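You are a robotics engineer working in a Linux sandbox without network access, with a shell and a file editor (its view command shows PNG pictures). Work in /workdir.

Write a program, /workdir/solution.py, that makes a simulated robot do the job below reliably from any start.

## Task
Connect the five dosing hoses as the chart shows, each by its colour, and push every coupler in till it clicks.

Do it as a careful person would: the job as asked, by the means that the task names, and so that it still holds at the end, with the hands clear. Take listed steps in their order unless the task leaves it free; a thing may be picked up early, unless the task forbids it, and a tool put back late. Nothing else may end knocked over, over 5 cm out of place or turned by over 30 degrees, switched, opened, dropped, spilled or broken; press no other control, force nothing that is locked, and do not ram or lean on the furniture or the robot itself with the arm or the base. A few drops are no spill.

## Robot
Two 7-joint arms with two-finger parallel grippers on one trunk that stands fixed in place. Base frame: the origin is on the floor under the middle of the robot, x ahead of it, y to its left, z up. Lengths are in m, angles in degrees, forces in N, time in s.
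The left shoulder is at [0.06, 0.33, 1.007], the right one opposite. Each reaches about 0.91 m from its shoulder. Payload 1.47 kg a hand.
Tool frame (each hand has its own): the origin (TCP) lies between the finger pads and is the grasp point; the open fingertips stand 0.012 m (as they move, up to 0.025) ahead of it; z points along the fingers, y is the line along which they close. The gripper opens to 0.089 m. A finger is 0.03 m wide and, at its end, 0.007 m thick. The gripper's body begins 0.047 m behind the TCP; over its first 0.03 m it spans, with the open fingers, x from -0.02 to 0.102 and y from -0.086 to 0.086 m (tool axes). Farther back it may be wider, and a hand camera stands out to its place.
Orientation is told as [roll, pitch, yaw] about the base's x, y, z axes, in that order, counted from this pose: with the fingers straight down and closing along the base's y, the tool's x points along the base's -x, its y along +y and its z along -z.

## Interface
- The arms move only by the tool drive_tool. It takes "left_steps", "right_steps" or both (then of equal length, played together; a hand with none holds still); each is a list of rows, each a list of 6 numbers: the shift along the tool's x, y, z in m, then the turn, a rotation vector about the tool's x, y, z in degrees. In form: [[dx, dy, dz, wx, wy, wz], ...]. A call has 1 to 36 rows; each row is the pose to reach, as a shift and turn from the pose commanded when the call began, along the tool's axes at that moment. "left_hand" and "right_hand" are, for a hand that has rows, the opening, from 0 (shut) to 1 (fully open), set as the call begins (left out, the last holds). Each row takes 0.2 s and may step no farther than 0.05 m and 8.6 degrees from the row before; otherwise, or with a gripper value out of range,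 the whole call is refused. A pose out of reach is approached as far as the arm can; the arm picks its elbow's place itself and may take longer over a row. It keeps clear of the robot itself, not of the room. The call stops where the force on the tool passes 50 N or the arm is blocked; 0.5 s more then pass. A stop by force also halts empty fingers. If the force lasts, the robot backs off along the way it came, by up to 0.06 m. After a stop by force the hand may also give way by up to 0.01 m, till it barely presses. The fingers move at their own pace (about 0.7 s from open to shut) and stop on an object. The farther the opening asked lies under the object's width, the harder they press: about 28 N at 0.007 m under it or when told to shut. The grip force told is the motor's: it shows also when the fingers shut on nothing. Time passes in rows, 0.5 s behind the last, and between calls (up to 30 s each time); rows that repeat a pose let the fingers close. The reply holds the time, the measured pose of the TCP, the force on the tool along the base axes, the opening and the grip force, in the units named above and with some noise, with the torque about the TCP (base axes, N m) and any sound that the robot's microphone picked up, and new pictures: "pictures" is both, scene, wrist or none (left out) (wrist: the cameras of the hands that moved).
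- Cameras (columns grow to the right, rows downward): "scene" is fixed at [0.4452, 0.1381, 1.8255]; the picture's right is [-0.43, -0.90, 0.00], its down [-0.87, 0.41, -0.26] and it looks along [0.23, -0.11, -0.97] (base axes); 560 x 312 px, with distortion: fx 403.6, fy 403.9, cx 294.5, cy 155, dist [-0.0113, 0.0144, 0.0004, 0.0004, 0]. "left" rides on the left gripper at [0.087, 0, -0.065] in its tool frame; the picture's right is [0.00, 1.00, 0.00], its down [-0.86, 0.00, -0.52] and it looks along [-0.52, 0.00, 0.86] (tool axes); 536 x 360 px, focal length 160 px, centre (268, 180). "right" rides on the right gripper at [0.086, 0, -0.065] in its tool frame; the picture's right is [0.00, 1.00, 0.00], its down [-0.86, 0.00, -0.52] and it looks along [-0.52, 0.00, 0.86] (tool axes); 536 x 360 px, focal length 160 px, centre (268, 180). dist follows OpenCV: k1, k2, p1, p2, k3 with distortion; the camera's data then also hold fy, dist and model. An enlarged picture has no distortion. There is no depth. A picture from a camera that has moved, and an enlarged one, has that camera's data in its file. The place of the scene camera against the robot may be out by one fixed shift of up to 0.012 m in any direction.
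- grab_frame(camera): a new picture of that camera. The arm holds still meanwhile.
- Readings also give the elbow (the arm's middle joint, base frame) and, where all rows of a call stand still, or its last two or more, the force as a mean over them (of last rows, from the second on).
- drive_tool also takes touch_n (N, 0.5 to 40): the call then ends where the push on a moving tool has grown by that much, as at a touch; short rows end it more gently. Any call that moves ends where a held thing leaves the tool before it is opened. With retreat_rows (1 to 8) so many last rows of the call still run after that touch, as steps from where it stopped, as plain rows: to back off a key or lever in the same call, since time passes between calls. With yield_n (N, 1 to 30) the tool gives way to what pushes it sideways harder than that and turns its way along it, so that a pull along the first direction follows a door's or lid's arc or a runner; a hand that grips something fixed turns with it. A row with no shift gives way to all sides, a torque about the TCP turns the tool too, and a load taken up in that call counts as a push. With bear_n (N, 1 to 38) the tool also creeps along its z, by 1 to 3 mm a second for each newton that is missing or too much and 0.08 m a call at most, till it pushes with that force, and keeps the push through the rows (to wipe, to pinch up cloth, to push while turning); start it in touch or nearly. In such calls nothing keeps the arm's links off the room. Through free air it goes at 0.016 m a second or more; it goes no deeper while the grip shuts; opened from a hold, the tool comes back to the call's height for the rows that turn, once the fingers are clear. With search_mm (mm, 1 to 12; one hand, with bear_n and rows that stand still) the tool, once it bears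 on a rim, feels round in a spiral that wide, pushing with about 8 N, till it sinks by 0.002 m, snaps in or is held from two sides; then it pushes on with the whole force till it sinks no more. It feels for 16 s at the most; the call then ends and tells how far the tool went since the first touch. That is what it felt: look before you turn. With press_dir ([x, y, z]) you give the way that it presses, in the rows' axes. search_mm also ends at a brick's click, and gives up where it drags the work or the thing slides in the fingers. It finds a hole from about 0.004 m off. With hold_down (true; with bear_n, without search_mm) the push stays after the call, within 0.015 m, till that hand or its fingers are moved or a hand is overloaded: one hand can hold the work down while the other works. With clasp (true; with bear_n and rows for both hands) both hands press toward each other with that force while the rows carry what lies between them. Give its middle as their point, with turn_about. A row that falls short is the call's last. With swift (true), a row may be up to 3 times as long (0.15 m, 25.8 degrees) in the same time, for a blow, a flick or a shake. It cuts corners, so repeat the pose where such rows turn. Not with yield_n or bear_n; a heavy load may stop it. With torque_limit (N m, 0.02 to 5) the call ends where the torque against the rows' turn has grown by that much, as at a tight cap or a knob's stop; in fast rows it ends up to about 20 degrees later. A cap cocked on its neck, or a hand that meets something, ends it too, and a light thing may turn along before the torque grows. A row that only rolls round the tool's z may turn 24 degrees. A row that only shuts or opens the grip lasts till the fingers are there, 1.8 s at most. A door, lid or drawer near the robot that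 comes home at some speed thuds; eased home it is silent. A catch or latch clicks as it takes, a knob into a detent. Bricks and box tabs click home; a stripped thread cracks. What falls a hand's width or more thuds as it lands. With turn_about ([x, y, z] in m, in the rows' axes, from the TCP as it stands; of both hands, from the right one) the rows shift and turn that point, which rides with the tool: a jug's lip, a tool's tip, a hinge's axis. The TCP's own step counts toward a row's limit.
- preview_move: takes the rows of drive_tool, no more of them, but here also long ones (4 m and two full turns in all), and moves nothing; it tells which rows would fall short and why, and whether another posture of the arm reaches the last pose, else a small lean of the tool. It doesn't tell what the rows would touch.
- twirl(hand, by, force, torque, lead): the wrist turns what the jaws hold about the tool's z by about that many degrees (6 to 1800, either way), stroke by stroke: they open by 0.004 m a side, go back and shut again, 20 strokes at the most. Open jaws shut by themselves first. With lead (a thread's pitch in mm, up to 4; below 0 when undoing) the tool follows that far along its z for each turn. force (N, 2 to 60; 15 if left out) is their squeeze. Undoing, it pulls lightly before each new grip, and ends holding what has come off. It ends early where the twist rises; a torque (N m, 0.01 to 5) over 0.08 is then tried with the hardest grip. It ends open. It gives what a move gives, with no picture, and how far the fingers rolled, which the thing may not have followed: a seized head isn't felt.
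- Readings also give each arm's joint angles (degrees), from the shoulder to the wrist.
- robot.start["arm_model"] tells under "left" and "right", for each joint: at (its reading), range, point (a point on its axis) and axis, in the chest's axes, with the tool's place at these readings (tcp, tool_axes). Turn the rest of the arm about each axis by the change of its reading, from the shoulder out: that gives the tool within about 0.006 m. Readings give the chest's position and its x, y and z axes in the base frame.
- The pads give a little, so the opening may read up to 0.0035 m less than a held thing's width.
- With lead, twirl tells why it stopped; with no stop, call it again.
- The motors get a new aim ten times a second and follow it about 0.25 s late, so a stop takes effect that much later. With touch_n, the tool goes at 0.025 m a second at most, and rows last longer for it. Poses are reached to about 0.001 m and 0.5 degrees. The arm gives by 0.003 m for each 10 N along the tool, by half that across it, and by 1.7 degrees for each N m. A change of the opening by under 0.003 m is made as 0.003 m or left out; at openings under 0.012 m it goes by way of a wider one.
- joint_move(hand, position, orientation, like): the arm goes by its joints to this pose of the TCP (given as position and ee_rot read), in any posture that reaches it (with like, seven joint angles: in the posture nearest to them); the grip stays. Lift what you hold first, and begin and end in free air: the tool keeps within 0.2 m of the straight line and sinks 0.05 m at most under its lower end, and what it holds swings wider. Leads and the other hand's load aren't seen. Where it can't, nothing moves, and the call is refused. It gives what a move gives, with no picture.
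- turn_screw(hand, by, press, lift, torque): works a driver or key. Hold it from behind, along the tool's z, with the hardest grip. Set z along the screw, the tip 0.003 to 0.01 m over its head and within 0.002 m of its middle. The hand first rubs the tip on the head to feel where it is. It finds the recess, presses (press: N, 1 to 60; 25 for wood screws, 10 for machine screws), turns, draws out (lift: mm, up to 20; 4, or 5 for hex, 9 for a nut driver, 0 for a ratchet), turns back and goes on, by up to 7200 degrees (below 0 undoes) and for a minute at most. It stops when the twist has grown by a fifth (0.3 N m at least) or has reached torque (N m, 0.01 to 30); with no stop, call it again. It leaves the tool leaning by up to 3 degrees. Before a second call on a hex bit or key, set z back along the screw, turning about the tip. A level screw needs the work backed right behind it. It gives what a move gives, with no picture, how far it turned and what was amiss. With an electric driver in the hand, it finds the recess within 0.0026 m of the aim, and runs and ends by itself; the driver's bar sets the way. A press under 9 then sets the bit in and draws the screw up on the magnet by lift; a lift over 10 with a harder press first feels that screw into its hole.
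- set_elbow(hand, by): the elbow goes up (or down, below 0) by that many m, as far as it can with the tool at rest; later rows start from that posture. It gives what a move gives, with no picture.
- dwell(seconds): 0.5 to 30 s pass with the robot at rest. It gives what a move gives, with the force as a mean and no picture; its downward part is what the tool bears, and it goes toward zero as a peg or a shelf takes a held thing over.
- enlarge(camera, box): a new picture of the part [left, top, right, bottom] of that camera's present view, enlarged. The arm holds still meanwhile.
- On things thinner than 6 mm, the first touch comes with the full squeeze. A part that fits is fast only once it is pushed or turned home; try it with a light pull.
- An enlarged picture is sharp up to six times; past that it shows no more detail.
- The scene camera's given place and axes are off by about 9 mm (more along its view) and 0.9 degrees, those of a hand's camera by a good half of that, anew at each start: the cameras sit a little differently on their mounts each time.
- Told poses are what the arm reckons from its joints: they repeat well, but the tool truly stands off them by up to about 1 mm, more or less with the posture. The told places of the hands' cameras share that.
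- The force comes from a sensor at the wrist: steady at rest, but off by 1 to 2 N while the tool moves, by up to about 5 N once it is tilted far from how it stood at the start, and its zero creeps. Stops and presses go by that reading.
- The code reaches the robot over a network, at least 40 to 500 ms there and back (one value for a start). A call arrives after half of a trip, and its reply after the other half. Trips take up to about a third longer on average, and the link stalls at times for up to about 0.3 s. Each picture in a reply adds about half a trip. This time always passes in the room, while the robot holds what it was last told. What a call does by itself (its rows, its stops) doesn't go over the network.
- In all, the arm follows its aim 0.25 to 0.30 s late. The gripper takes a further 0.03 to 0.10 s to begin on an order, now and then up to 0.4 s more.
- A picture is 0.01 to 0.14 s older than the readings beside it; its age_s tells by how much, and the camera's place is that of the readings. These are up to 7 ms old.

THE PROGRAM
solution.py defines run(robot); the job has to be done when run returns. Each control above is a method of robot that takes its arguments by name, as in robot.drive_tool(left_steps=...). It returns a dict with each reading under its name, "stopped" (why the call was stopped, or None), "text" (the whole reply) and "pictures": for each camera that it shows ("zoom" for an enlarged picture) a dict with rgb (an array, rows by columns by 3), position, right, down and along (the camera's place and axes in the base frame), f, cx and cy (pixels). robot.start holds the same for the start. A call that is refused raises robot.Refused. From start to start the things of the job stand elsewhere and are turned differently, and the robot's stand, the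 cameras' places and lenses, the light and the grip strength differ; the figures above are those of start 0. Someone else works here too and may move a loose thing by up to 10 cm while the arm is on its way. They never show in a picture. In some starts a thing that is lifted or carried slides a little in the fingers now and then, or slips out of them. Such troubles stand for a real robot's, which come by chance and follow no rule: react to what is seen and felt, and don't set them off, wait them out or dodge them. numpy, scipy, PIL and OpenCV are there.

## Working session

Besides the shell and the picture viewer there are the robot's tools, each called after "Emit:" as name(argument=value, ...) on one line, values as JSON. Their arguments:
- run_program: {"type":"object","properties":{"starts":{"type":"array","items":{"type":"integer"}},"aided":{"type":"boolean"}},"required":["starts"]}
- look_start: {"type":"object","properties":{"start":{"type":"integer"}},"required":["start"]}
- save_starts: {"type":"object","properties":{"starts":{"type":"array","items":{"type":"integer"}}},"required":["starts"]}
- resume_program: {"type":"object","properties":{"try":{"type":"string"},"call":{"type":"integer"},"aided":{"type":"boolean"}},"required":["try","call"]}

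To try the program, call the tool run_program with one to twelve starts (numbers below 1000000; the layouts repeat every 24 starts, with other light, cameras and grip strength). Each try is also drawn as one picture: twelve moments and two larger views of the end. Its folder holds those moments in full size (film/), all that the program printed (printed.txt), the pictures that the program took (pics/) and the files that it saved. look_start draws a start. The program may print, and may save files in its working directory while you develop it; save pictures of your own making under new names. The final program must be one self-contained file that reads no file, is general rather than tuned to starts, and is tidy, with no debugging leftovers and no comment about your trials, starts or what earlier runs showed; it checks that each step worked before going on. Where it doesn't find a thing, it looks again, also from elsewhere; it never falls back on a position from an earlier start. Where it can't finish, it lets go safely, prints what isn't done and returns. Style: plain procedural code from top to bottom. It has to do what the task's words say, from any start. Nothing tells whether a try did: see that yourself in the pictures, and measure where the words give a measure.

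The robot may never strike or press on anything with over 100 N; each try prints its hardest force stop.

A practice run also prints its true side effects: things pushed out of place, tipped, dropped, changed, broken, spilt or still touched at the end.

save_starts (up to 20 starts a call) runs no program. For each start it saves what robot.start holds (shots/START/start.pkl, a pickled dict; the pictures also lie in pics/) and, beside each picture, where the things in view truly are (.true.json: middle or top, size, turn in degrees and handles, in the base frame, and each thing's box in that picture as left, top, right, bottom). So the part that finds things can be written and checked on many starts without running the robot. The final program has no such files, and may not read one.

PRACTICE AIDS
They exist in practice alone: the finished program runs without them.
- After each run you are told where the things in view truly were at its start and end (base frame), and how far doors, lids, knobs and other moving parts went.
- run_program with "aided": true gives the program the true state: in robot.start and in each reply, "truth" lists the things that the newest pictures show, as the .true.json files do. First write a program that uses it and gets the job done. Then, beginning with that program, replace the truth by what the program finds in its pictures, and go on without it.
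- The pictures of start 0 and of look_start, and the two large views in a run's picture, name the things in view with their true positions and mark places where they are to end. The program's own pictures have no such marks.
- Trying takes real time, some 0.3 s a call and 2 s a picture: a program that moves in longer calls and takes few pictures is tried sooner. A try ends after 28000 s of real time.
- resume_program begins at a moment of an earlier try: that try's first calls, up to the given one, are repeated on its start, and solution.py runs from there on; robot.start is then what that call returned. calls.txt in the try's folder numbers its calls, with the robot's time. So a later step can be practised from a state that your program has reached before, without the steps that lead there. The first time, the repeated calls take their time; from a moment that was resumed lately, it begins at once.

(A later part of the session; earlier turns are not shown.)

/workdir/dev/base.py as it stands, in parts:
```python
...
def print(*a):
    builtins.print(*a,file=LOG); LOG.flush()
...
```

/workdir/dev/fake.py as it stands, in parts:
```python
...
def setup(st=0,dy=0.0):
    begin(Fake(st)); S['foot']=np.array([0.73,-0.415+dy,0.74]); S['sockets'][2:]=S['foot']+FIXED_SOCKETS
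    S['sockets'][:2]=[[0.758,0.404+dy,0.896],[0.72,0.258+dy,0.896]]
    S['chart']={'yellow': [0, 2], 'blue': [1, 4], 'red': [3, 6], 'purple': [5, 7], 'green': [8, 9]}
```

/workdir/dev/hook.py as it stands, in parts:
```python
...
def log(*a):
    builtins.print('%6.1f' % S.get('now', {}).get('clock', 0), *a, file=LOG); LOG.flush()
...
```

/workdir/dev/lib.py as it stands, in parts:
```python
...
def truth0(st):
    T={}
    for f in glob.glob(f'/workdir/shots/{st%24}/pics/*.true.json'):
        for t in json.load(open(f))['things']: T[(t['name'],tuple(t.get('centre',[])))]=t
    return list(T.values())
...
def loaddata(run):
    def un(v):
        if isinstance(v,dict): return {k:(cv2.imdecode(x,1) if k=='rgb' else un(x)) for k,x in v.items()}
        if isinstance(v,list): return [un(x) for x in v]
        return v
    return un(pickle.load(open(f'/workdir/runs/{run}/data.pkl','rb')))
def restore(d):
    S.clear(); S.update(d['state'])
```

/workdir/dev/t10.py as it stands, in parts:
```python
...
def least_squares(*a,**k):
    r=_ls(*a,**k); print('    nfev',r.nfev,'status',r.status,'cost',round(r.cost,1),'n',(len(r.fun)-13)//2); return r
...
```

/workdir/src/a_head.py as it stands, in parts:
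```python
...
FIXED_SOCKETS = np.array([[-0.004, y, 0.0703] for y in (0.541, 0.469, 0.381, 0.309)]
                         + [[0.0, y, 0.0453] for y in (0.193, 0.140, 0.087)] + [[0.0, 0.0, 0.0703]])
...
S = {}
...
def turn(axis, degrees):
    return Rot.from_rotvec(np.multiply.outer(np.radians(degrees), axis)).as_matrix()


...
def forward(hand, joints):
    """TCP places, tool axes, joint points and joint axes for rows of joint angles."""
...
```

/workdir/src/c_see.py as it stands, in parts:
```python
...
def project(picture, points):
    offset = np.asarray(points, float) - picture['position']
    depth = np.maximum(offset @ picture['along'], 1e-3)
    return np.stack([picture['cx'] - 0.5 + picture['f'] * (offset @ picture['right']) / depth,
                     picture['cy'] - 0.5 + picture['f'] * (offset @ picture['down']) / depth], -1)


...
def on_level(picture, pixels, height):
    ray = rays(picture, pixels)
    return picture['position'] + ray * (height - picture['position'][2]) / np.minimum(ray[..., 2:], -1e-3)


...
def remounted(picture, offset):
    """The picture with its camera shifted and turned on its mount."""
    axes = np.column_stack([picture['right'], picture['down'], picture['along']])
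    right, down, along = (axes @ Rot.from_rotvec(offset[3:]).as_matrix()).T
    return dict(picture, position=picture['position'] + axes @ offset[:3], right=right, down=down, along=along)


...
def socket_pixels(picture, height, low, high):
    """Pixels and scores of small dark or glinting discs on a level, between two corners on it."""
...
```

```bash
cd /workdir && cat > dev/t12.py <<'EOF'
exec(open('dev/lib.py').read())
def unmount(p,o):
    A=np.column_stack([p['right'],p['down'],p['along']])@Rot.from_rotvec(o[3:6]).as_matrix().T
    return dict(p,position=p['position']-A@o[:3],right=A[:,0],down=A[:,1],along=A[:,2])
for st in (6,13,8):
    d=loaddata(f'010_start{st}')[0]; restore(d); print(st,S['foot'])
    P=[unmount(p,S['mount'][p['hand']]) for p in d['pictures'][:8]]
    sights=[]
    for k,p in enumerate(d['pictures'][:8]):
        sp=socket_pixels(p,0.8,(0.6,-0.7),(0.9,0.45))
        for i,s in enumerate(S['sockets'][2:]):
            e=on_level(p,sp[:,:2],s[2])-s; n=np.linalg.norm(e,axis=1)
            if n.min()<0.004: sights.append((k,i,sp[n.argmin(),:2]))
    for name,sf,sc,sk in (('none',1e-6,1e-6,1e-6),('f',0.02,1e-6,1e-6),('f+c',0.02,3,1e-6),('f+c+k',0.02,3,0.02)):
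        def mis(v):
            out=[]
            so=v[:3]+FIXED_SOCKETS@turn(Z,np.degrees(v[3])).T
            for k,i,px in sights:
                m=v[4:14] if P[k]['hand']=='left' else v[14:24]
                q=remounted(P[k],m[:6]); 
                u=(project(q,so[i])+0.5-[q['cx'],q['cy']])/q['f']
                u=u*(1+m[6]+m[9]*(u@u))*q['f']+[q['cx']+m[7],q['cy']+m[8]]-0.5
                out.append((u-px)/0.3)
            return np.r_[np.ravel(out),v[3]/0.02,v[4:]/np.tile([.005]*3+[.006]*3+[sf,sc,sc,sk],2)]
        v=np.r_[S['foot'],0,S['mount']['left'],0,0,0,0,S['mount']['right'],0,0,0,0]
        r=least_squares(mis,v,loss='soft_l1',x_scale='jac')
        print('  ',name,round(r.cost,1),r.x[:4],'\n        L',r.x[4:14],'\n        R',r.x[14:])
EOF
python3 dev/t12.py; grep -h "water\|socket" runs/010_start13/printed.txt | head; python3 - <<'EOF'
exec(open('/workdir/dev/lib.py').read())
for st in (6,13,8):
    print(st,[(t['name'],t['centre']) for t in truth0(st) if 'coupler' not in t['name'] and 'hose' not in t['name']])
EOF
```

```text
6 [ 0.731  -0.4145  0.7406]
   none 8.0 [ 0.731  -0.4145  0.7406  0.0009] 
        L [ 0.0001 -0.004   0.0048  0.0016 -0.0112  0.0075  0.     -0.      0.      0.    ] 
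        R [-0.0022  0.0003  0.0057 -0.0015 -0.0047  0.0015  0.      0.      0.      0.    ]
   f 7.9 [ 0.731  -0.4145  0.7406  0.0009] 
        L [-0.0002 -0.0043  0.0037  0.0006 -0.0101  0.0074  0.0046 -0.      0.      0.    ] 
        R [-0.0021  0.0002  0.0053 -0.0018 -0.005   0.0014  0.0014  0.      0.      0.    ]
   f+c 7.1 [ 0.7309 -0.4145  0.7406  0.0006] 
        L [-0.0017 -0.0043  0.0039  0.0002 -0.0099  0.0079  0.0039 -0.7993  0.1503  0.    ] 
        R [-0.0016  0.0002  0.0057 -0.0019 -0.0045  0.0015 -0.0002  0.3798  0.0468  0.    ]
   f+c+k 6.6 [ 0.731  -0.4146  0.7405  0.0007] 
        L [-0.0018 -0.0045  0.0033  0.0006 -0.009   0.0077  0.0062 -0.6879 -0.0668  0.0007] 
        R [-0.0017  0.0004  0.0044 -0.0027 -0.0045  0.0015  0.0034  0.3276  0.2985  0.0018]
13 [ 0.7281 -0.4154  0.7376]
   none 56.6 [ 0.7281 -0.4153  0.7375 -0.0021] 
        L [ 0.0061  0.0009 -0.0025 -0.0019 -0.0116  0.01    0.     -0.     -0.     -0.    ] 
        R [-0.0026 -0.001  -0.0023 -0.0052  0.0022  0.0087  0.      0.      0.     -0.    ]
   f 55.2 [ 0.728  -0.4152  0.7376 -0.0019] 
        L [ 0.0058  0.0005 -0.0046 -0.0032 -0.0099  0.0099  0.0079 -0.     -0.     -0.    ] 
        R [-0.0021 -0.0018 -0.0054 -0.0081  0.0003  0.0082  0.0108  0.      0.     -0.    ]
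   f+c 48.0 [ 0.7275 -0.4155  0.7371 -0.0036] 
        L [ 0.0025 -0.0025 -0.0004  0.0021 -0.0106  0.0103 -0.0021 -1.779  -2.3463 -0.    ] 
        R [-0.0015 -0.0006 -0.0066 -0.0133  0.0002  0.0092  0.0156  0.3816  1.5788 -0.    ]
   f+c+k 47.6 [ 0.7275 -0.4154  0.7374 -0.0033] 
        L [ 0.0031 -0.0019  0.0006  0.0006 -0.0126  0.0103 -0.0059 -1.8679 -1.8109 -0.0017] 
        R [-0.0013 -0.0008 -0.0048 -0.0119  0.0004  0.0088  0.0106  0.4997  1.2123 -0.002 ]
8 [ 0.7324 -0.5158  0.7407]
   none 13.0 [ 0.7323 -0.5158  0.7407  0.0041] 
        L [-0.0006 -0.0001  0.0144 -0.     -0.0055 -0.0027  0.      0.      0.      0.    ] 
        R [-0.0002 -0.004  -0.0065 -0.0044 -0.007  -0.0031 -0.     -0.     -0.      0.    ]
   f 12.3 [ 0.7326 -0.5158  0.7408  0.0048] 
        L [-0.0011 -0.0003  0.0127 -0.0007 -0.004  -0.0031  0.0069  0.      0.      0.    ] 
        R [-0.0002 -0.0036 -0.0052 -0.0031 -0.0072 -0.0037 -0.0048 -0.     -0.      0.    ]
   f+c 11.9 [ 0.7327 -0.5158  0.7408  0.005 ] 
        L [-0.0007  0.0002  0.0118 -0.002  -0.0034 -0.0031  0.0095  0.3005  0.5176  0.    ] 
        R [-0.0003 -0.0038 -0.0049 -0.0022 -0.0069 -0.0039 -0.0058 -0.008  -0.2379  0.    ]
   f+c+k 10.3 [ 0.7327 -0.5158  0.7407  0.0048] 
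        L [-0.0015 -0.      0.0097  0.0007 -0.0006 -0.003   0.0172  0.3999 -0.0588  0.0029] 
        R [-0.0006 -0.0038 -0.0065 -0.0034 -0.005  -0.0036 -0.0018  0.1679 -0.0341  0.003 ]
6 [('rinse aid jerrycan', [0.743, 0.246, 0.823])]
13 [('rinse aid jerrycan', [0.754, 0.261, 0.823])]
8 []
```

```bash
cd /workdir && head -40 runs/010_start13/log.txt | cut -c1-200; head -24 runs/010_start6/log.txt | cut -c1-200; cat runs/010_start13/printed.txt | head -40 | cut -c1-300
```

```text
   0.0 #1 joint l  [0.4677, 0.3967, 1.0651] [ -70  -21   80  118  -37   83 -118] dq 2 F [-0.2, -0.2, -0.4] gap 0.0889  
   2.1 #2 joint l  [0.4621, 0.3366, 1.0336] [ -63  -23   80  122  -32   80 -101] dq 2 F [-0.3, -1.1, 0.0] gap 0.0889  
   3.3 #3 joint l  [0.4349, 0.3855, 1.0374] [-52 -29  57 128 -18  73 -70] dq 2 F [-0.1, -0.1, 0.1] gap 0.0889  
   4.7 #4 joint l  [0.3799, 0.5202, 1.0596] [-31 -33   0 136   0  62   0] dq 0 F [0.0, -0.5, -0.3] gap 0.0889  
   6.9 #5 joint r  [0.6203, -0.1396, 1.0001] [ 18  23   1  81   0  76 -95] dq 0 F [0.1, 0.5, 0.0] gap 0.0889  
   9.5 #6 grab_frame 
   9.5 #7 joint r  [0.6201, -0.2602, 1.0003] [10 18 -3 89  1 74 84] dq 3 F [0.0, 0.1, -0.1] gap 0.0889  
  14.1 #8 grab_frame 
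  14.1 #9 joint r  [0.6597, -0.17, 1.0197] [ 11  10   4 104  -1  40   1] dq 3 F [-0.2, 0.2, 0.1] gap 0.0889  
  16.8 #10 grab_frame 
  16.8 #11 joint r  [0.5997, -0.1396, 0.9596] [ 18  18   1 145   0 -56  -1] dq 1 F [-0.1, 0.0, 0.1] gap 0.0889  
  19.6 #12 grab_frame 
  19.6 #13 joint r  [0.5997, -0.1659, 0.9778] [ 16   9   0 147  -1 -42   0] dq 0 F [-0.1, 0.0, -0.4] gap 0.0889  
  21.4 #14 enlarge [149, 0, 484, 225]
  21.4 #15 joint r  [0.3801, -0.5204, 1.0603] [-30 -33  -1 136   0  62   0] dq 0 F [0.0, 0.2, 0.0] gap 0.0889  
  24.6 #16 joint l  [0.6198, 0.0945, 0.9992] [ 21  27   2  75  -1  78 -94] dq 2 F [-0.4, -0.2, -0.2] gap 0.0889  
  27.5 #17 grab_frame 
  27.5 #18 joint l  [0.6201, 0.2146, 1.0003] [13 19 -2 87  1 74 84] dq 2 F [0.0, -0.2, -0.3] gap 0.0889  
  32.0 #19 grab_frame 
  32.0 #20 joint l  [0.6597, 0.1246, 1.0198] [ 18  13   1 101   0  41   0] dq 1 F [0.1, 0.2, -0.1] gap 0.0889  
  34.6 #21 grab_frame 
  34.6 #22 joint l  [0.6, 0.0949, 0.9602] [ 24  20  -1 142   0 -53   0] dq 0 F [0.2, 0.0, -0.5] gap 0.0889  
  37.5 #23 grab_frame 
  37.5 foot [ 0.7281 -0.4154  0.7376] {'left': array([ 0.0065,  0.0006, -0.003 , -0.0035, -0.0121,  0.0095]), 'right': array([-0.0026, -0.001 , -0.0025, -0.0055,  0.002 ,  0.0081])} {'yellow': [0, 2],
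  37.5 #24 joint l  [0.6277, 0.3249, 1.0381] [  1   0   0 115   0  40   0] dq 0 F [0.0, 0.2, 0.0] gap 0.0889  
  41.4 #25 grab_frame 
  41.4 #26 joint l  [0.5578, 0.3048, 1.0378] [  2 -14   1 129   0  40   0] dq 1 F [0.4, 0.2, -0.5] gap 0.0889  
  42.8 #27 grab_frame 
  42.8 #28 joint l  [0.6079, 0.2057, 1.0377] [  7  -2   6 116   0  40   0] dq 5 F [0.3, 0.3, -0.4] gap 0.0889  
  45.0 #29 grab_frame 
  45.0 cans [[0.7597 0.403  0.8936]
 [0.7133 0.2602 0.8936]]
  45.0 purple [array([0.5802, 0.1165, 0.7495]), array([0.5791, 0.4637, 0.7431])]
  45.0 #30 drive l {'left_hand': 0.28} [0.6077, 0.2041, 1.0381] [  7  -1   6 116   0  40   0]  F [0.1, 0.2, -0.2] gap 0.0247  
  47.9 #31 joint l  [0.3988, 0.4636, 0.9228] [-21 -33   0 164  -1  25   0] dq 0 F [0.2, 0.0, -0.1] gap 0.0247  
  49.7 #32 grab_frame 
  49.7 #33 enlarge [229, 35, 382, 137]
  49.7 #34 joint l  [0.5293, 0.4638, 0.9925] [-17 -11   1 132   1  38  -1] dq 1 F [0.2, -0.4, -0.3] gap 0.0247  
  51.5 #35 grab_frame 
  51.5 #36 enlarge [196, 102, 349, 204]
   0.0 #1 joint l  [0.3795, 0.5205, 1.0603] [-30 -33  -1 136  -1  62   1] dq 1 F [-0.2, -0.1, 0.4] gap 0.0887  
   3.9 #2 joint r  [0.6201, -0.1395, 0.9997] [ 18  23   1  81   0  76 -95] dq 0 F [0.0, 0.5, 0.1] gap 0.0887  
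   6.0 #3 grab_frame 
   6.0 #4 joint r  [0.6197, -0.2596, 1.0] [10 17 -4 89  1 73 84] dq 3 F [-0.1, 0.3, 0.2] gap 0.0887  
  10.4 #5 grab_frame 
  10.4 #6 joint r  [0.6602, -0.1705, 1.0196] [ 12  10   3 104   0  40   0] dq 3 F [-0.2, 0.2, 0.1] gap 0.0887  
  13.0 #7 grab_frame 
  13.0 #8 joint r  [0.5996, -0.1397, 0.9595] [ 19  18   1 145   1 -55  -1] dq 1 F [0.1, 0.4, 0.3] gap 0.0887  
  15.8 #9 grab_frame 
  15.8 #10 joint r  [0.6007, -0.1649, 0.9809] [ 17   8   0 147   0 -41   0] dq 0 F [0.3, 0.5, 0.2] gap 0.0887  
  17.6 #11 enlarge [151, 0, 486, 225]
  17.6 #12 joint r  [0.3798, -0.5204, 1.0603] [-31 -33   0 136   0  62   0] dq 0 F [-0.2, 0.2, -0.1] gap 0.0887  
  20.7 #13 joint l  [0.6201, 0.0954, 1.0002] [ 21  27   2  75  -1  78 -95] dq 1 F [0.2, -0.1, -0.2] gap 0.0887  
  23.6 #14 grab_frame 
  23.6 #15 joint l  [0.6203, 0.2153, 0.9998] [14 19 -4 87  1 74 84] dq 3 F [-0.2, 0.1, 0.1] gap 0.0887  
  28.0 #16 grab_frame 
  28.0 #17 joint l  [0.66, 0.1263, 1.02] [ 18  13   1 101  -1  41   0] dq 1 F [-0.4, 0.0, 0.4] gap 0.0887  
  30.6 #18 grab_frame 
  30.6 #19 joint l  [0.6, 0.0956, 0.9597] [ 23  20   1 142   0 -54   0] dq 0 F [-0.5, -0.1, -0.3] gap 0.0887  
  33.4 #20 grab_frame 
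  33.4 foot [ 0.731  -0.4145  0.7406] {'left': array([ 0.0001, -0.004 ,  0.0049,  0.0017, -0.0112,  0.0074]), 'right': array([-0.0022,  0.0003,  0.0057, -0.0014, -0.0047,  0.0014])} {'yellow': [0, 2],
  33.4 #21 joint l  [0.6307, 0.3256, 1.0412] [  0   0   0 114   0  41   0] dq 0 F [-0.4, 0.2, 0.5] gap 0.0887  
  37.1 #22 grab_frame 
  37.1 #23 joint l  [0.5611, 0.3048, 1.0408] [  1 -13   2 128   0  40   0] dq 1 F [-0.8, 0.0, 0.5] gap 0.0887  
[ 0.7281 -0.4154  0.7376] [0.7597 0.403  0.7133 0.2602] {'yellow': [0, 2], 'blue': [1, 4], 'red': [3, 6], 'purple': [5, 7], 'green': [8, 9]}
```

```bash
cd /workdir && cat > dev/t13.py <<'EOF'
exec(open('dev/lib.py').read()); exec(open('dev/fake.py').read())
import re
def unmount(p,o):
    A=np.column_stack([p['right'],p['down'],p['along']])@Rot.from_rotvec(o[3:6]).as_matrix().T
    return dict(p,position=p['position']-A@o[:3],right=A[:,0],down=A[:,1],along=A[:,2])
for st in (6,13,8):
    d=loaddata(f'010_start{st}')[0]; setup(st); S.update(d['state']); print(st,S['foot'])
    L=open(f'runs/010_start{st}/log.txt').read().split('\n')
    Q=[np.array(re.findall(r'\[([^\]]*)\]',L[i-1])[1].split(),float) for i,l in enumerate(L) if 'grab_frame' in l][:8]
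    P=[unmount(p,S['mount'][p['hand']]) for p in d['pictures'][:8]]
    K=[forward(p['hand'],q)[2:] for p,q in zip(P,Q)]
    sights=[]
    for k,p in enumerate(d['pictures'][:8]):
        sp=socket_pixels(p,0.8,(0.6,-0.7),(0.9,0.45))
        for i,s in enumerate(S['sockets'][2:]):
            e=on_level(p,sp[:,:2],s[2])-s; n=np.linalg.norm(e,axis=1)
            if n.min()<0.004: sights.append((k,i,sp[n.argmin(),:2]))
    for name,sj in (('none',1e-7),('j.05',0.001),('j.15',0.003)):
        def mis(v):
            out=[]
            so=v[:3]+FIXED_SOCKETS@turn(Z,np.degrees(v[3])).T
            V=[]
            for k in range(8):
                m=v[4:17] if P[k]['hand']=='left' else v[17:30]
                q=remounted(P[k],m[:6]); pts,ax=K[k][0][0],K[k][1][0]
                R=Rot.from_rotvec(m[6:]@ax).as_matrix()
                V.append(dict(q,position=q['position']+m[6:]@np.cross(ax,q['position']-pts),right=R@q['right'],down=R@q['down'],along=R@q['along']))
            for k,i,px in sights: out.append((project(V[k],so[i])-px)/0.3)
            return np.r_[np.ravel(out),v[3]/0.02,v[4:]/np.tile([.005]*3+[.006]*3+[sj]*7,2)]
        v=np.r_[S['foot'],0,S['mount']['left'],[0]*7,S['mount']['right'],[0]*7]
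        r=least_squares(mis,v,loss='soft_l1',x_scale='jac')
        print('  ',name,round(r.cost,1),r.x[:4],'\n        L',r.x[4:17],'\n        R',r.x[17:])
EOF
python3 dev/t13.py
```

```text
6 [ 0.731  -0.4145  0.7406]
   none 8.0 [ 0.731  -0.4145  0.7406  0.0009] 
        L [ 0.0001 -0.004   0.0048  0.0016 -0.0112  0.0075  0.     -0.      0.     -0.     -0.      0.     -0.    ] 
        R [-0.0022  0.0003  0.0057 -0.0015 -0.0047  0.0015  0.      0.      0.     -0.      0.     -0.      0.    ]
   j.05 6.5 [ 0.7309 -0.4148  0.7405  0.0005] 
        L [-0.0002 -0.0044  0.0048  0.0006 -0.0106  0.007   0.0003 -0.0003  0.0003 -0.     -0.0005  0.0002 -0.0002] 
        R [-0.0021  0.0001  0.0056 -0.002  -0.0048  0.0015 -0.0002  0.0003 -0.0001  0.0001  0.     -0.0003  0.0001]
   j.15 5.8 [ 0.7306 -0.415   0.7402  0.0008] 
        L [-0.0005 -0.0046  0.0047  0.0002 -0.0095  0.005   0.0005 -0.0006  0.0004  0.0003 -0.0005  0.001  -0.0017] 
        R [-0.0022  0.0002  0.0055 -0.0018 -0.0046  0.0008 -0.0005  0.0003  0.0001  0.0008 -0.0001 -0.0003  0.0006]
13 [ 0.7281 -0.4154  0.7376]
   none 56.6 [ 0.7281 -0.4153  0.7375 -0.0021] 
        L [ 0.0061  0.0009 -0.0025 -0.0019 -0.0116  0.01    0.      0.      0.      0.     -0.      0.     -0.    ] 
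        R [-0.0026 -0.001  -0.0023 -0.0052  0.0022  0.0087 -0.     -0.     -0.     -0.      0.     -0.      0.    ]
   j.05 12.6 [ 0.729  -0.4148  0.7379  0.0006] 
        L [ 0.0044  0.0033 -0.0014  0.0064 -0.0081  0.0049  0.0007  0.001   0.0007  0.0009  0.0003  0.0008 -0.0002] 
        R [-0.004  -0.0019 -0.0009 -0.0079  0.005   0.0078  0.     -0.0012 -0.0001 -0.001   0.002  -0.0005  0.    ]
   j.15 8.8 [ 0.7287 -0.4149  0.7378  0.0013] 
        L [ 0.0041  0.0031 -0.0016  0.0059 -0.0068  0.0025  0.0009  0.001   0.0009  0.0005  0.0005  0.0026 -0.0014] 
        R [-0.004  -0.0018 -0.0009 -0.0076  0.005   0.0073  0.0006 -0.0019 -0.0006 -0.      0.002  -0.0002  0.0003]
8 [ 0.7324 -0.5158  0.7407]
   none 13.0 [ 0.7323 -0.5158  0.7407  0.0041] 
        L [-0.0006 -0.0001  0.0144 -0.     -0.0055 -0.0027  0.     -0.      0.     -0.      0.     -0.     -0.    ] 
        R [-0.0002 -0.004  -0.0065 -0.0044 -0.007  -0.0031  0.      0.      0.      0.      0.      0.      0.    ]
   j.05 8.0 [ 0.7313 -0.5156  0.7405  0.0019] 
        L [-0.0007 -0.0006  0.0147 -0.0024 -0.0052 -0.001   0.     -0.0001 -0.0001 -0.0002 -0.0001  0.     -0.    ] 
        R [-0.0001 -0.0045 -0.0066 -0.0059 -0.0071 -0.0009  0.0002  0.0002  0.0004  0.0002  0.0005  0.0002  0.    ]
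   j.15 7.4 [ 0.7309 -0.5152  0.7401  0.0016] 
        L [-0.0009 -0.0005  0.0145 -0.0019 -0.0048 -0.0009  0.      0.0002 -0.0004 -0.0002 -0.0004  0.0009 -0.0003] 
        R [-0.0002 -0.0046 -0.0066 -0.0061 -0.0069 -0.0005  0.0003  0.0008  0.0009  0.0002  0.0008  0.0004  0.0003]
```

```bash
cd /workdir && cut -c1-260 runs/007_start0/log.txt | head -120; cat dev/base.py
```

```text
right jm [ 0.5957 -0.4031  0.8942] got [ 0.596  -0.4026  0.8946] ang 0.3 like [ -3.  17.  -1. 109. -12.  54. -90.] 0.0 [-3.1, 17.0, -1.3, 108.2, -11.6, 54.4, -89.8] None dt 2.4 [0.1, 0.5, 0.4]
right go [ 0.5957 -0.4031  0.7792] got [ 0.5958 -0.4035  0.7787] ang 0.2 None F [0.2, 0.5, 0.2] gap 0.0275 [-3.0, 28.2, -2.1, 113.0, -14.6, 38.3, -85.8] t 4.3
right go [ 0.5957 -0.4031  0.7622] got [ 0.5962 -0.4033  0.767 ] ang 0.2 stopped in row 5 (right hand): the force on the tool changed by as much as was asked; the commanded pose now lies on the row's line, as far along as the tool got F [0.2, 0.2, 0.5] gap 0.0
   | ["right joints allow a turn about the tool's z of: [310.0, -110.0]", "stopped in row 5 (right hand): the force on the tool changed by as much as was asked; the commanded pose now lies on the row's line, as far along as the tool got"] 0.0 0.0 [-0.05, -0.02
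   | ["right joints allow a turn about the tool's z of: [310.0, -110.0]"] 0.1 27.3 [-0.03, -0.01, 0.0] [0.0, 0.07, 0.0]
closed 0.0185 depth 0.007040108737296991 [-0.1, -0.1, 0.5]
right go [ 0.5961 -0.4034  0.8472] got [ 0.5961 -0.4034  0.8476] ang 0.3 None F [0.3, 0.1, 0.0] gap 0.0185 [-3.7, 20.7, -0.9, 111.3, -13.2, 47.3, -88.0] t 10.7
   inhand [-0.004  -0.0005  0.0206] 90 0.0185
right jm [ 0.6494 -0.2152  0.8726] got [ 0.6596 -0.2705  0.7868] ang 52.1 like [ 19.  46.   1. 129.  20. -75.  -2.] 0.0 [-31.2, 36.9, 31.8, 123.9, -20.0, -5.8, -16.3] stopped (right hand): the force on the tool passed its limit at 53 N (the readings are from a
   truth [{'centre': [0.652, -0.11, 0.783], 'corners': [[0.709, -0.231, 0.811], [0.558, 0.045, 0.751], [0.558, 0.045, 0.751], [0.682, -0.262, 0.784]], 'top_z': 0.816}, {'centre': [0.545, 0.064, 0.75], 'tilt': 87}, {'centre': [0.667, -0.269, 0.767], 'tilt': 45}
right go [ 0.7094 -0.2152  0.8526] got [ 0.674  -0.2508  0.8104] ang 28.2 stopped in row 5 (right hand): the force on the tool passed its limit at 50 N (the readings are from after the stop); the commanded pose is now the measured one F [0.0, -1.9, 0.6] gap 0.
   truth [{'centre': [0.695, -0.109, 0.826], 'corners': [[0.725, -0.224, 0.86], [0.606, 0.026, 0.76], [0.606, 0.026, 0.76], [0.696, -0.246, 0.817]], 'top_z': 0.871}, {'centre': [0.59, 0.04, 0.752], 'tilt': 69}, {'centre': [0.686, -0.249, 0.797], 'tilt': 27}]
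   inhand [-0.0042  0.0007  0.0176] 27 0.0176
right go [ 0.7124 -0.214   0.8281] got [ 0.7129 -0.2128  0.8283] ang 0.3 None F [2.1, -1.0, -0.4] gap 0.0161 [4.2, 59.7, 15.7, 110.5, 14.8, -73.1, -16.0] t 20.7
right go [ 0.7124 -0.214   0.8021] got [ 0.7129 -0.2134  0.8187] ang 0.2 stopped in row 9 (right hand): the force on the tool changed by as much as was asked; the commanded pose now lies on the row's line, as far along as the tool got F [2.4, -1.5, 0.7] gap 0.
   | ["right joints allow a turn about the tool's z of: [270.0, -290.0]", 'stops so far: 2, the hardest at 53 N', "stopped in row 9 (right hand): the force on the tool changed by as much as was asked; the commanded pose now lies on the row's line, as far along
   truth [{'centre': [0.713, -0.091, 0.844], 'corners': [[0.753, -0.199, 0.884], [0.614, 0.027, 0.764], [0.614, 0.027, 0.764], [0.734, -0.214, 0.834]], 'top_z': 0.897}, {'centre': [0.597, 0.038, 0.754], 'tilt': 64}, {'centre': [0.728, -0.214, 0.812], 'tilt': 1
   | ["right joints allow a turn about the tool's z of: [270.0, -280.0]", 'the right tool went since the first touch: [-0.0004, -0.0075, -0.0002]', 'stops so far: 2, the hardest at 53 N'] 0.0 28.1 [-0.01, 0.0, 0.0] [0.09, -0.1, 0.18]
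   truth [{'centre': [0.711, -0.096, 0.843], 'corners': [[0.749, -0.21, 0.879], [0.615, 0.025, 0.762], [0.615, 0.025, 0.762], [0.734, -0.222, 0.834]], 'top_z': 0.896}, {'centre': [0.598, 0.037, 0.753], 'tilt': 67}, {'centre': [0.727, -0.221, 0.812], 'tilt': 16
   inhand [-0.0037  0.      0.0154] 16 0.0161
[0.7124, -0.221, 0.8181] [5.5, -0.7, 7.3] 41.4
right go [ 0.7124 -0.221   0.8221] got [ 0.7101 -0.2211  0.8185] ang 0.6 None F [3.2, -1.0, 3.5] gap 0.0161 [4.4, 60.9, 14.1, 110.6, 13.6, -73.9, -14.3] t 44.8
   | ["right joints allow a turn about the tool's z of: [270.0, -280.0]", 'stops so far: 2, the hardest at 53 N'] 0.1 28.1 [-0.05, 0.03, 0.0] [0.07, -0.01, 0.16]
   truth [{'centre': [0.71, -0.096, 0.843], 'corners': [[0.747, -0.21, 0.879], [0.615, 0.025, 0.762], [0.615, 0.025, 0.762], [0.732, -0.222, 0.834]], 'top_z': 0.896}, {'centre': [0.598, 0.037, 0.753], 'tilt': 67}, {'centre': [0.725, -0.221, 0.812], 'tilt': 16}
   | ["right joints allow a turn about the tool's z of: [270.0, -280.0]", 'stops so far: 2, the hardest at 53 N'] 0.0 1.0 [-0.03, 0.02, 0.0] [0.08, 0.08, 0.16]
right go [ 0.6113 -0.2211  0.8359] got [ 0.6112 -0.2211  0.8341] ang 0.6 None F [2.1, -1.2, 0.3] gap 0.0308 [4.5, 52.7, 16.2, 132.2, 16.3, -86.6, -11.7] t 49.4
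   truth [{'centre': [0.654, -0.047, 0.75], 'corners': [[0.649, -0.228, 0.749], [0.587, 0.123, 0.749], [0.587, 0.123, 0.749], [0.649, -0.228, 0.749]], 'top_z': 0.756}, {'centre': [0.573, 0.142, 0.748], 'tilt': 88}, {'centre': [0.643, -0.25, 0.748], 'tilt': 88}
right jm [ 0.6416 -0.4031  0.8942] got [ 0.6844 -0.2055  0.8063] ang 82.3 like [ -2.  26.  -2.  95. -11.  60. -84.] 0.0 [3.0, 41.8, 12.0, 124.7, 9.0, -43.0, -33.4] stopped (right hand): the force on the tool passed its limit at 65 N (the readings are from afte
right go [ 0.6416 -0.4031  0.7792] got [ 0.6429 -0.4026  0.7753] ang 0.7 None F [-0.3, 0.2, 0.3] gap 0.0279 [-20.7, 38.3, 19.2, 98.4, -28.9, 48.3, -71.5] t 55.9
right go [ 0.6416 -0.4031  0.7622] got [ 0.6421 -0.4023  0.767 ] ang 0.2 stopped in row 4 (right hand): the force on the tool changed by as much as was asked; the commanded pose now lies on the row's line, as far along as the tool got F [0.0, 0.1, 0.5] gap 0.0
   | ["right joints allow a turn about the tool's z of: [290.0, -120.0]", 'stops so far: 3, the hardest at 65 N', "stopped in row 4 (right hand): the force on the tool changed by as much as was asked; the commanded pose now lies on the row's line, as far along
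   | ["right joints allow a turn about the tool's z of: [290.0, -120.0]", 'stops so far: 3, the hardest at 65 N'] 0.1 28.0 [-0.05, 0.0, 0.0] [-0.05, -0.03, 0.02]
closed 0.0185 depth 0.006940108737297002 [0.0, 0.7, 1.0]
right go [ 0.6421 -0.4021  0.8473] got [ 0.6418 -0.4021  0.8473] ang 0.2 None F [-0.1, 0.2, -0.1] gap 0.0185 [-21.3, 31.2, 21.1, 97.0, -25.3, 56.4, -74.5] t 62.0
   inhand [-0.0084 -0.      0.0211] 90 0.0185
right jm [ 0.6497 -0.4083  0.9019] got [ 0.6498 -0.4083  0.9017] ang 0.1 like [-13.  39.  -0. 134. -14. -73.   2.] 0.0 [7.9, 42.6, -24.2, 133.1, -12.9, -76.6, 17.5] None dt 5.0 [2.3, -1.1, -0.3]
   truth [{'centre': [0.724, -0.354, 0.901], 'corners': [[0.765, -0.308, 0.806], [0.765, -0.308, 0.806], [0.669, -0.409, 0.913], [0.669, -0.409, 0.913]], 'top_z': 0.953}, {'centre': [0.77, -0.305, 0.783], 'tilt': 15}, {'centre': [0.669, -0.409, 0.89], 'tilt': 
right go [ 0.7097 -0.4083  0.8819] got [ 0.709  -0.4083  0.8817] ang 0.1 None F [1.7, -1.2, -0.4] gap 0.0185 [6.1, 50.1, -21.6, 119.2, -11.2, -70.3, 18.9] t 69.6
   truth [{'centre': [0.773, -0.345, 0.882], 'corners': [[0.804, -0.287, 0.789], [0.804, -0.287, 0.789], [0.729, -0.409, 0.893], [0.729, -0.409, 0.893]], 'top_z': 0.933}, {'centre': [0.808, -0.281, 0.767], 'tilt': 17}, {'centre': [0.728, -0.409, 0.87], 'tilt':
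   inhand [-0.0083  0.0007  0.0207] 1 0.0185
right go [ 0.71   -0.4076  0.8577] got [ 0.7106 -0.4075  0.8579] ang 0.4 None F [1.9, -1.3, -0.2] gap 0.0185 [5.2, 54.3, -20.7, 116.7, -10.6, -71.9, 18.6] t 72.9
right go [ 0.71   -0.4076  0.8317] got [ 0.7102 -0.4071  0.8486] ang 0.1 stopped in row 8 (right hand): the force on the tool changed by as much as was asked; the commanded pose now lies on the row's line, as far along as the tool got F [1.8, -1.3, 0.6] gap 0.
   | ["right joints allow a turn about the tool's z of: [290.0, -280.0]", 'stops so far: 3, the hardest at 65 N', "stopped in row 8 (right hand): the force on the tool changed by as much as was asked; the commanded pose now lies on the row's line, as far along
   truth [{'centre': [0.778, -0.339, 0.865], 'corners': [[0.818, -0.268, 0.786], [0.818, -0.268, 0.786], [0.73, -0.408, 0.86], [0.73, -0.408, 0.86]], 'top_z': 0.905}, {'centre': [0.823, -0.26, 0.765], 'tilt': 26}, {'centre': [0.73, -0.408, 0.837], 'tilt': 1}]
   | ["right joints allow a turn about the tool's z of: [260.0, -260.0]", 'the right tool went since the first touch: [-0.0001, -0.0072, -0.0208]', 'heard: snap', 'stops so far: 3, the hardest at 65 N', 'stopped in row 3 (right hand): it sank and bears again, 
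   truth [{'centre': [0.776, -0.343, 0.855], 'corners': [[0.82, -0.266, 0.783], [0.82, -0.266, 0.783], [0.73, -0.415, 0.846], [0.73, -0.415, 0.846]], 'top_z': 0.892}, {'centre': [0.826, -0.255, 0.764], 'tilt': 33}, {'centre': [0.73, -0.415, 0.823], 'tilt': 0}]
   inhand [-0.005   0.0002  0.0201] 0 0.0185
[0.7099, -0.4147, 0.8278] [0.0, -0.5, 2.5] 91.4
right go [ 0.7099 -0.4147  0.8318] got [ 0.7099 -0.4147  0.8279] ang 0.1 stopped in row 5 (right hand): the force on the tool changed by as much as was asked; the commanded pose now lies on the row's line, as far along as the tool got F [1.1, -0.7, -2.5] gap 0
   | ["right joints allow a turn about the tool's z of: [260.0, -260.0]", 'stops so far: 3, the hardest at 65 N', "stopped in row 5 (right hand): the force on the tool changed by as much as was asked; the commanded pose now lies on the row's line, as far along
   truth [{'centre': [0.777, -0.343, 0.855], 'corners': [[0.82, -0.266, 0.783], [0.82, -0.266, 0.783], [0.73, -0.415, 0.846], [0.73, -0.415, 0.846]], 'top_z': 0.892}, {'centre': [0.826, -0.255, 0.764], 'tilt': 33}, {'centre': [0.73, -0.415, 0.823], 'tilt': 0}]
   | ["right joints allow a turn about the tool's z of: [260.0, -260.0]", 'stops so far: 3, the hardest at 65 N'] 0.0 0.1 [-0.03, -0.01, 0.0] [0.06, 0.01, 0.23]
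right go [ 0.6114 -0.4147  0.8452] got [ 0.6121 -0.4151  0.8453] ang 0.2 None F [1.8, -1.5, 0.4] gap 0.0308 [3.8, 51.7, -20.6, 134.5, -11.6, -87.1, 15.3] t 99.3
   truth [{'centre': [0.777, -0.343, 0.855], 'corners': [[0.82, -0.266, 0.783], [0.82, -0.266, 0.783], [0.73, -0.415, 0.846], [0.73, -0.415, 0.846]], 'top_z': 0.892}, {'centre': [0.826, -0.255, 0.764], 'tilt': 33}, {'centre': [0.73, -0.415, 0.823], 'tilt': 0}]
right jm [ 0.5  -0.3   0.95] got [ 0.4994 -0.3004  0.9498] ang 0.2 like [  4. -17.   0. 144.  -3.  33.   6.] 0.0 [2.8, -16.9, 1.5, 144.4, -2.0, 32.4, 5.8] None dt 4.1 [0.4, -0.8, 0.4]
import numpy as np, cv2, pickle
from scipy.spatial.transform import Rotation as Rot
R0 = np.diag([-1.0, 1.0, -1.0])
def unit(v):
    v=np.asarray(v,float); return v/np.linalg.norm(v)
def pose(r,h):
    return np.array(r[h+'_position'],float), Rot.from_euler('xyz',r[h+'_ee_rot'],degrees=True).as_matrix()@R0
def rpy(R): return Rot.from_matrix(R@R0).as_euler('xyz',degrees=True)
def frm(r,p,y): return Rot.from_euler('xyz',[r,p,y],degrees=True).as_matrix()@R0
def axes(z,x):
    z=unit(z); x=unit(np.asarray(x,float)-np.dot(x,z)*z); return np.column_stack([x,np.cross(z,x),z])
S={}
import builtins
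LOG=open('log.txt','w')
def print(*a):
    builtins.print(*a,file=LOG); LOG.flush()
def note(r):
    S['r']=r
    s={k:r[k] for k in r if k not in('text','pictures','truth','arm_model')}
    return r
def go(robot,h,p,R,step=0.04,turn=8,**kw):
    p0,Ra=pose(S['r'],h); p=np.array(p,float)
    d=Ra.T@(p-p0); w=Rot.from_matrix(Ra.T@R).as_rotvec(degrees=True)
    n=int(max(1,np.ceil(np.linalg.norm(d)/step),np.ceil(np.linalg.norm(w)/turn)))
    if n>35:
        go(robot,h,(p+p0)/2,Ra@Rot.from_rotvec(w/2,degrees=True).as_matrix(),step,turn,**kw)
        return go(robot,h,p,R,step,turn,**kw)
    rows=[list(np.r_[d,w]*(i+1)/n) for i in range(n)]
    if 'touch_n' not in kw: rows.append(rows[-1])
    if 'grip' in kw: kw[h+'_hand']=kw.pop('grip')
    r=note(robot.drive_tool(**{h+'_steps':rows},**kw))
    q,Rq=pose(r,h)
    print(h,'go',np.round(p,4),'got',q,'ang',round(np.degrees(Rot.from_matrix(Rq.T@R).magnitude()),1),r['stopped'],'F',r[h+'_ft_force'],'gap',r[h+'_finger_gap'],r[h+'_joint angles'],'t',r['clock'])
    return r
def proj(pic,P):
    d=np.asarray(P,float)-pic['position']; z=d@pic['along']
    return np.stack([pic['cx']+pic['f']*(d@pic['right'])/z,pic['cy']+pic['f']*(d@pic['down'])/z],-1)
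def zoom(robot,cam,pic,P,k):
    u,v=proj(pic,P); H,W=pic['rgb'].shape[:2]; w,hh=W/k,H/k
    l=np.clip(u-w/2,0,W-w); t=np.clip(v-hh/2,0,H-hh)
    r=robot.enlarge(camera=cam,box=[int(l),int(t),int(l+w),int(t+hh)])
    z=r['pictures']['zoom']
    return z

def toolR(u,n,a):
    a=np.radians(a); u=unit(u); n=unit(n-np.dot(n,u)*u)
    return axes(-n*np.cos(a)+u*np.sin(a),-u*np.cos(a)-n*np.sin(a))
Z=np.array([0,0,1.])
def couplers(r,col):
    return [t for t in r['truth'] if t['name']==col+' coupler']
def show(r,col):
    print('   truth',[(t['centre'],t['tilt'],t['yaw']) for t in couplers(r,col)])
def extra(r):
    print('   |',[l for l in r['text'].split('\n') if not any(l.startswith(k) for k in ('left_','right_','chest','clock'))], r.get('left_grasp_force'),r.get('right_grasp_force'),r.get('left_moment'),r.get('right_moment'))
```

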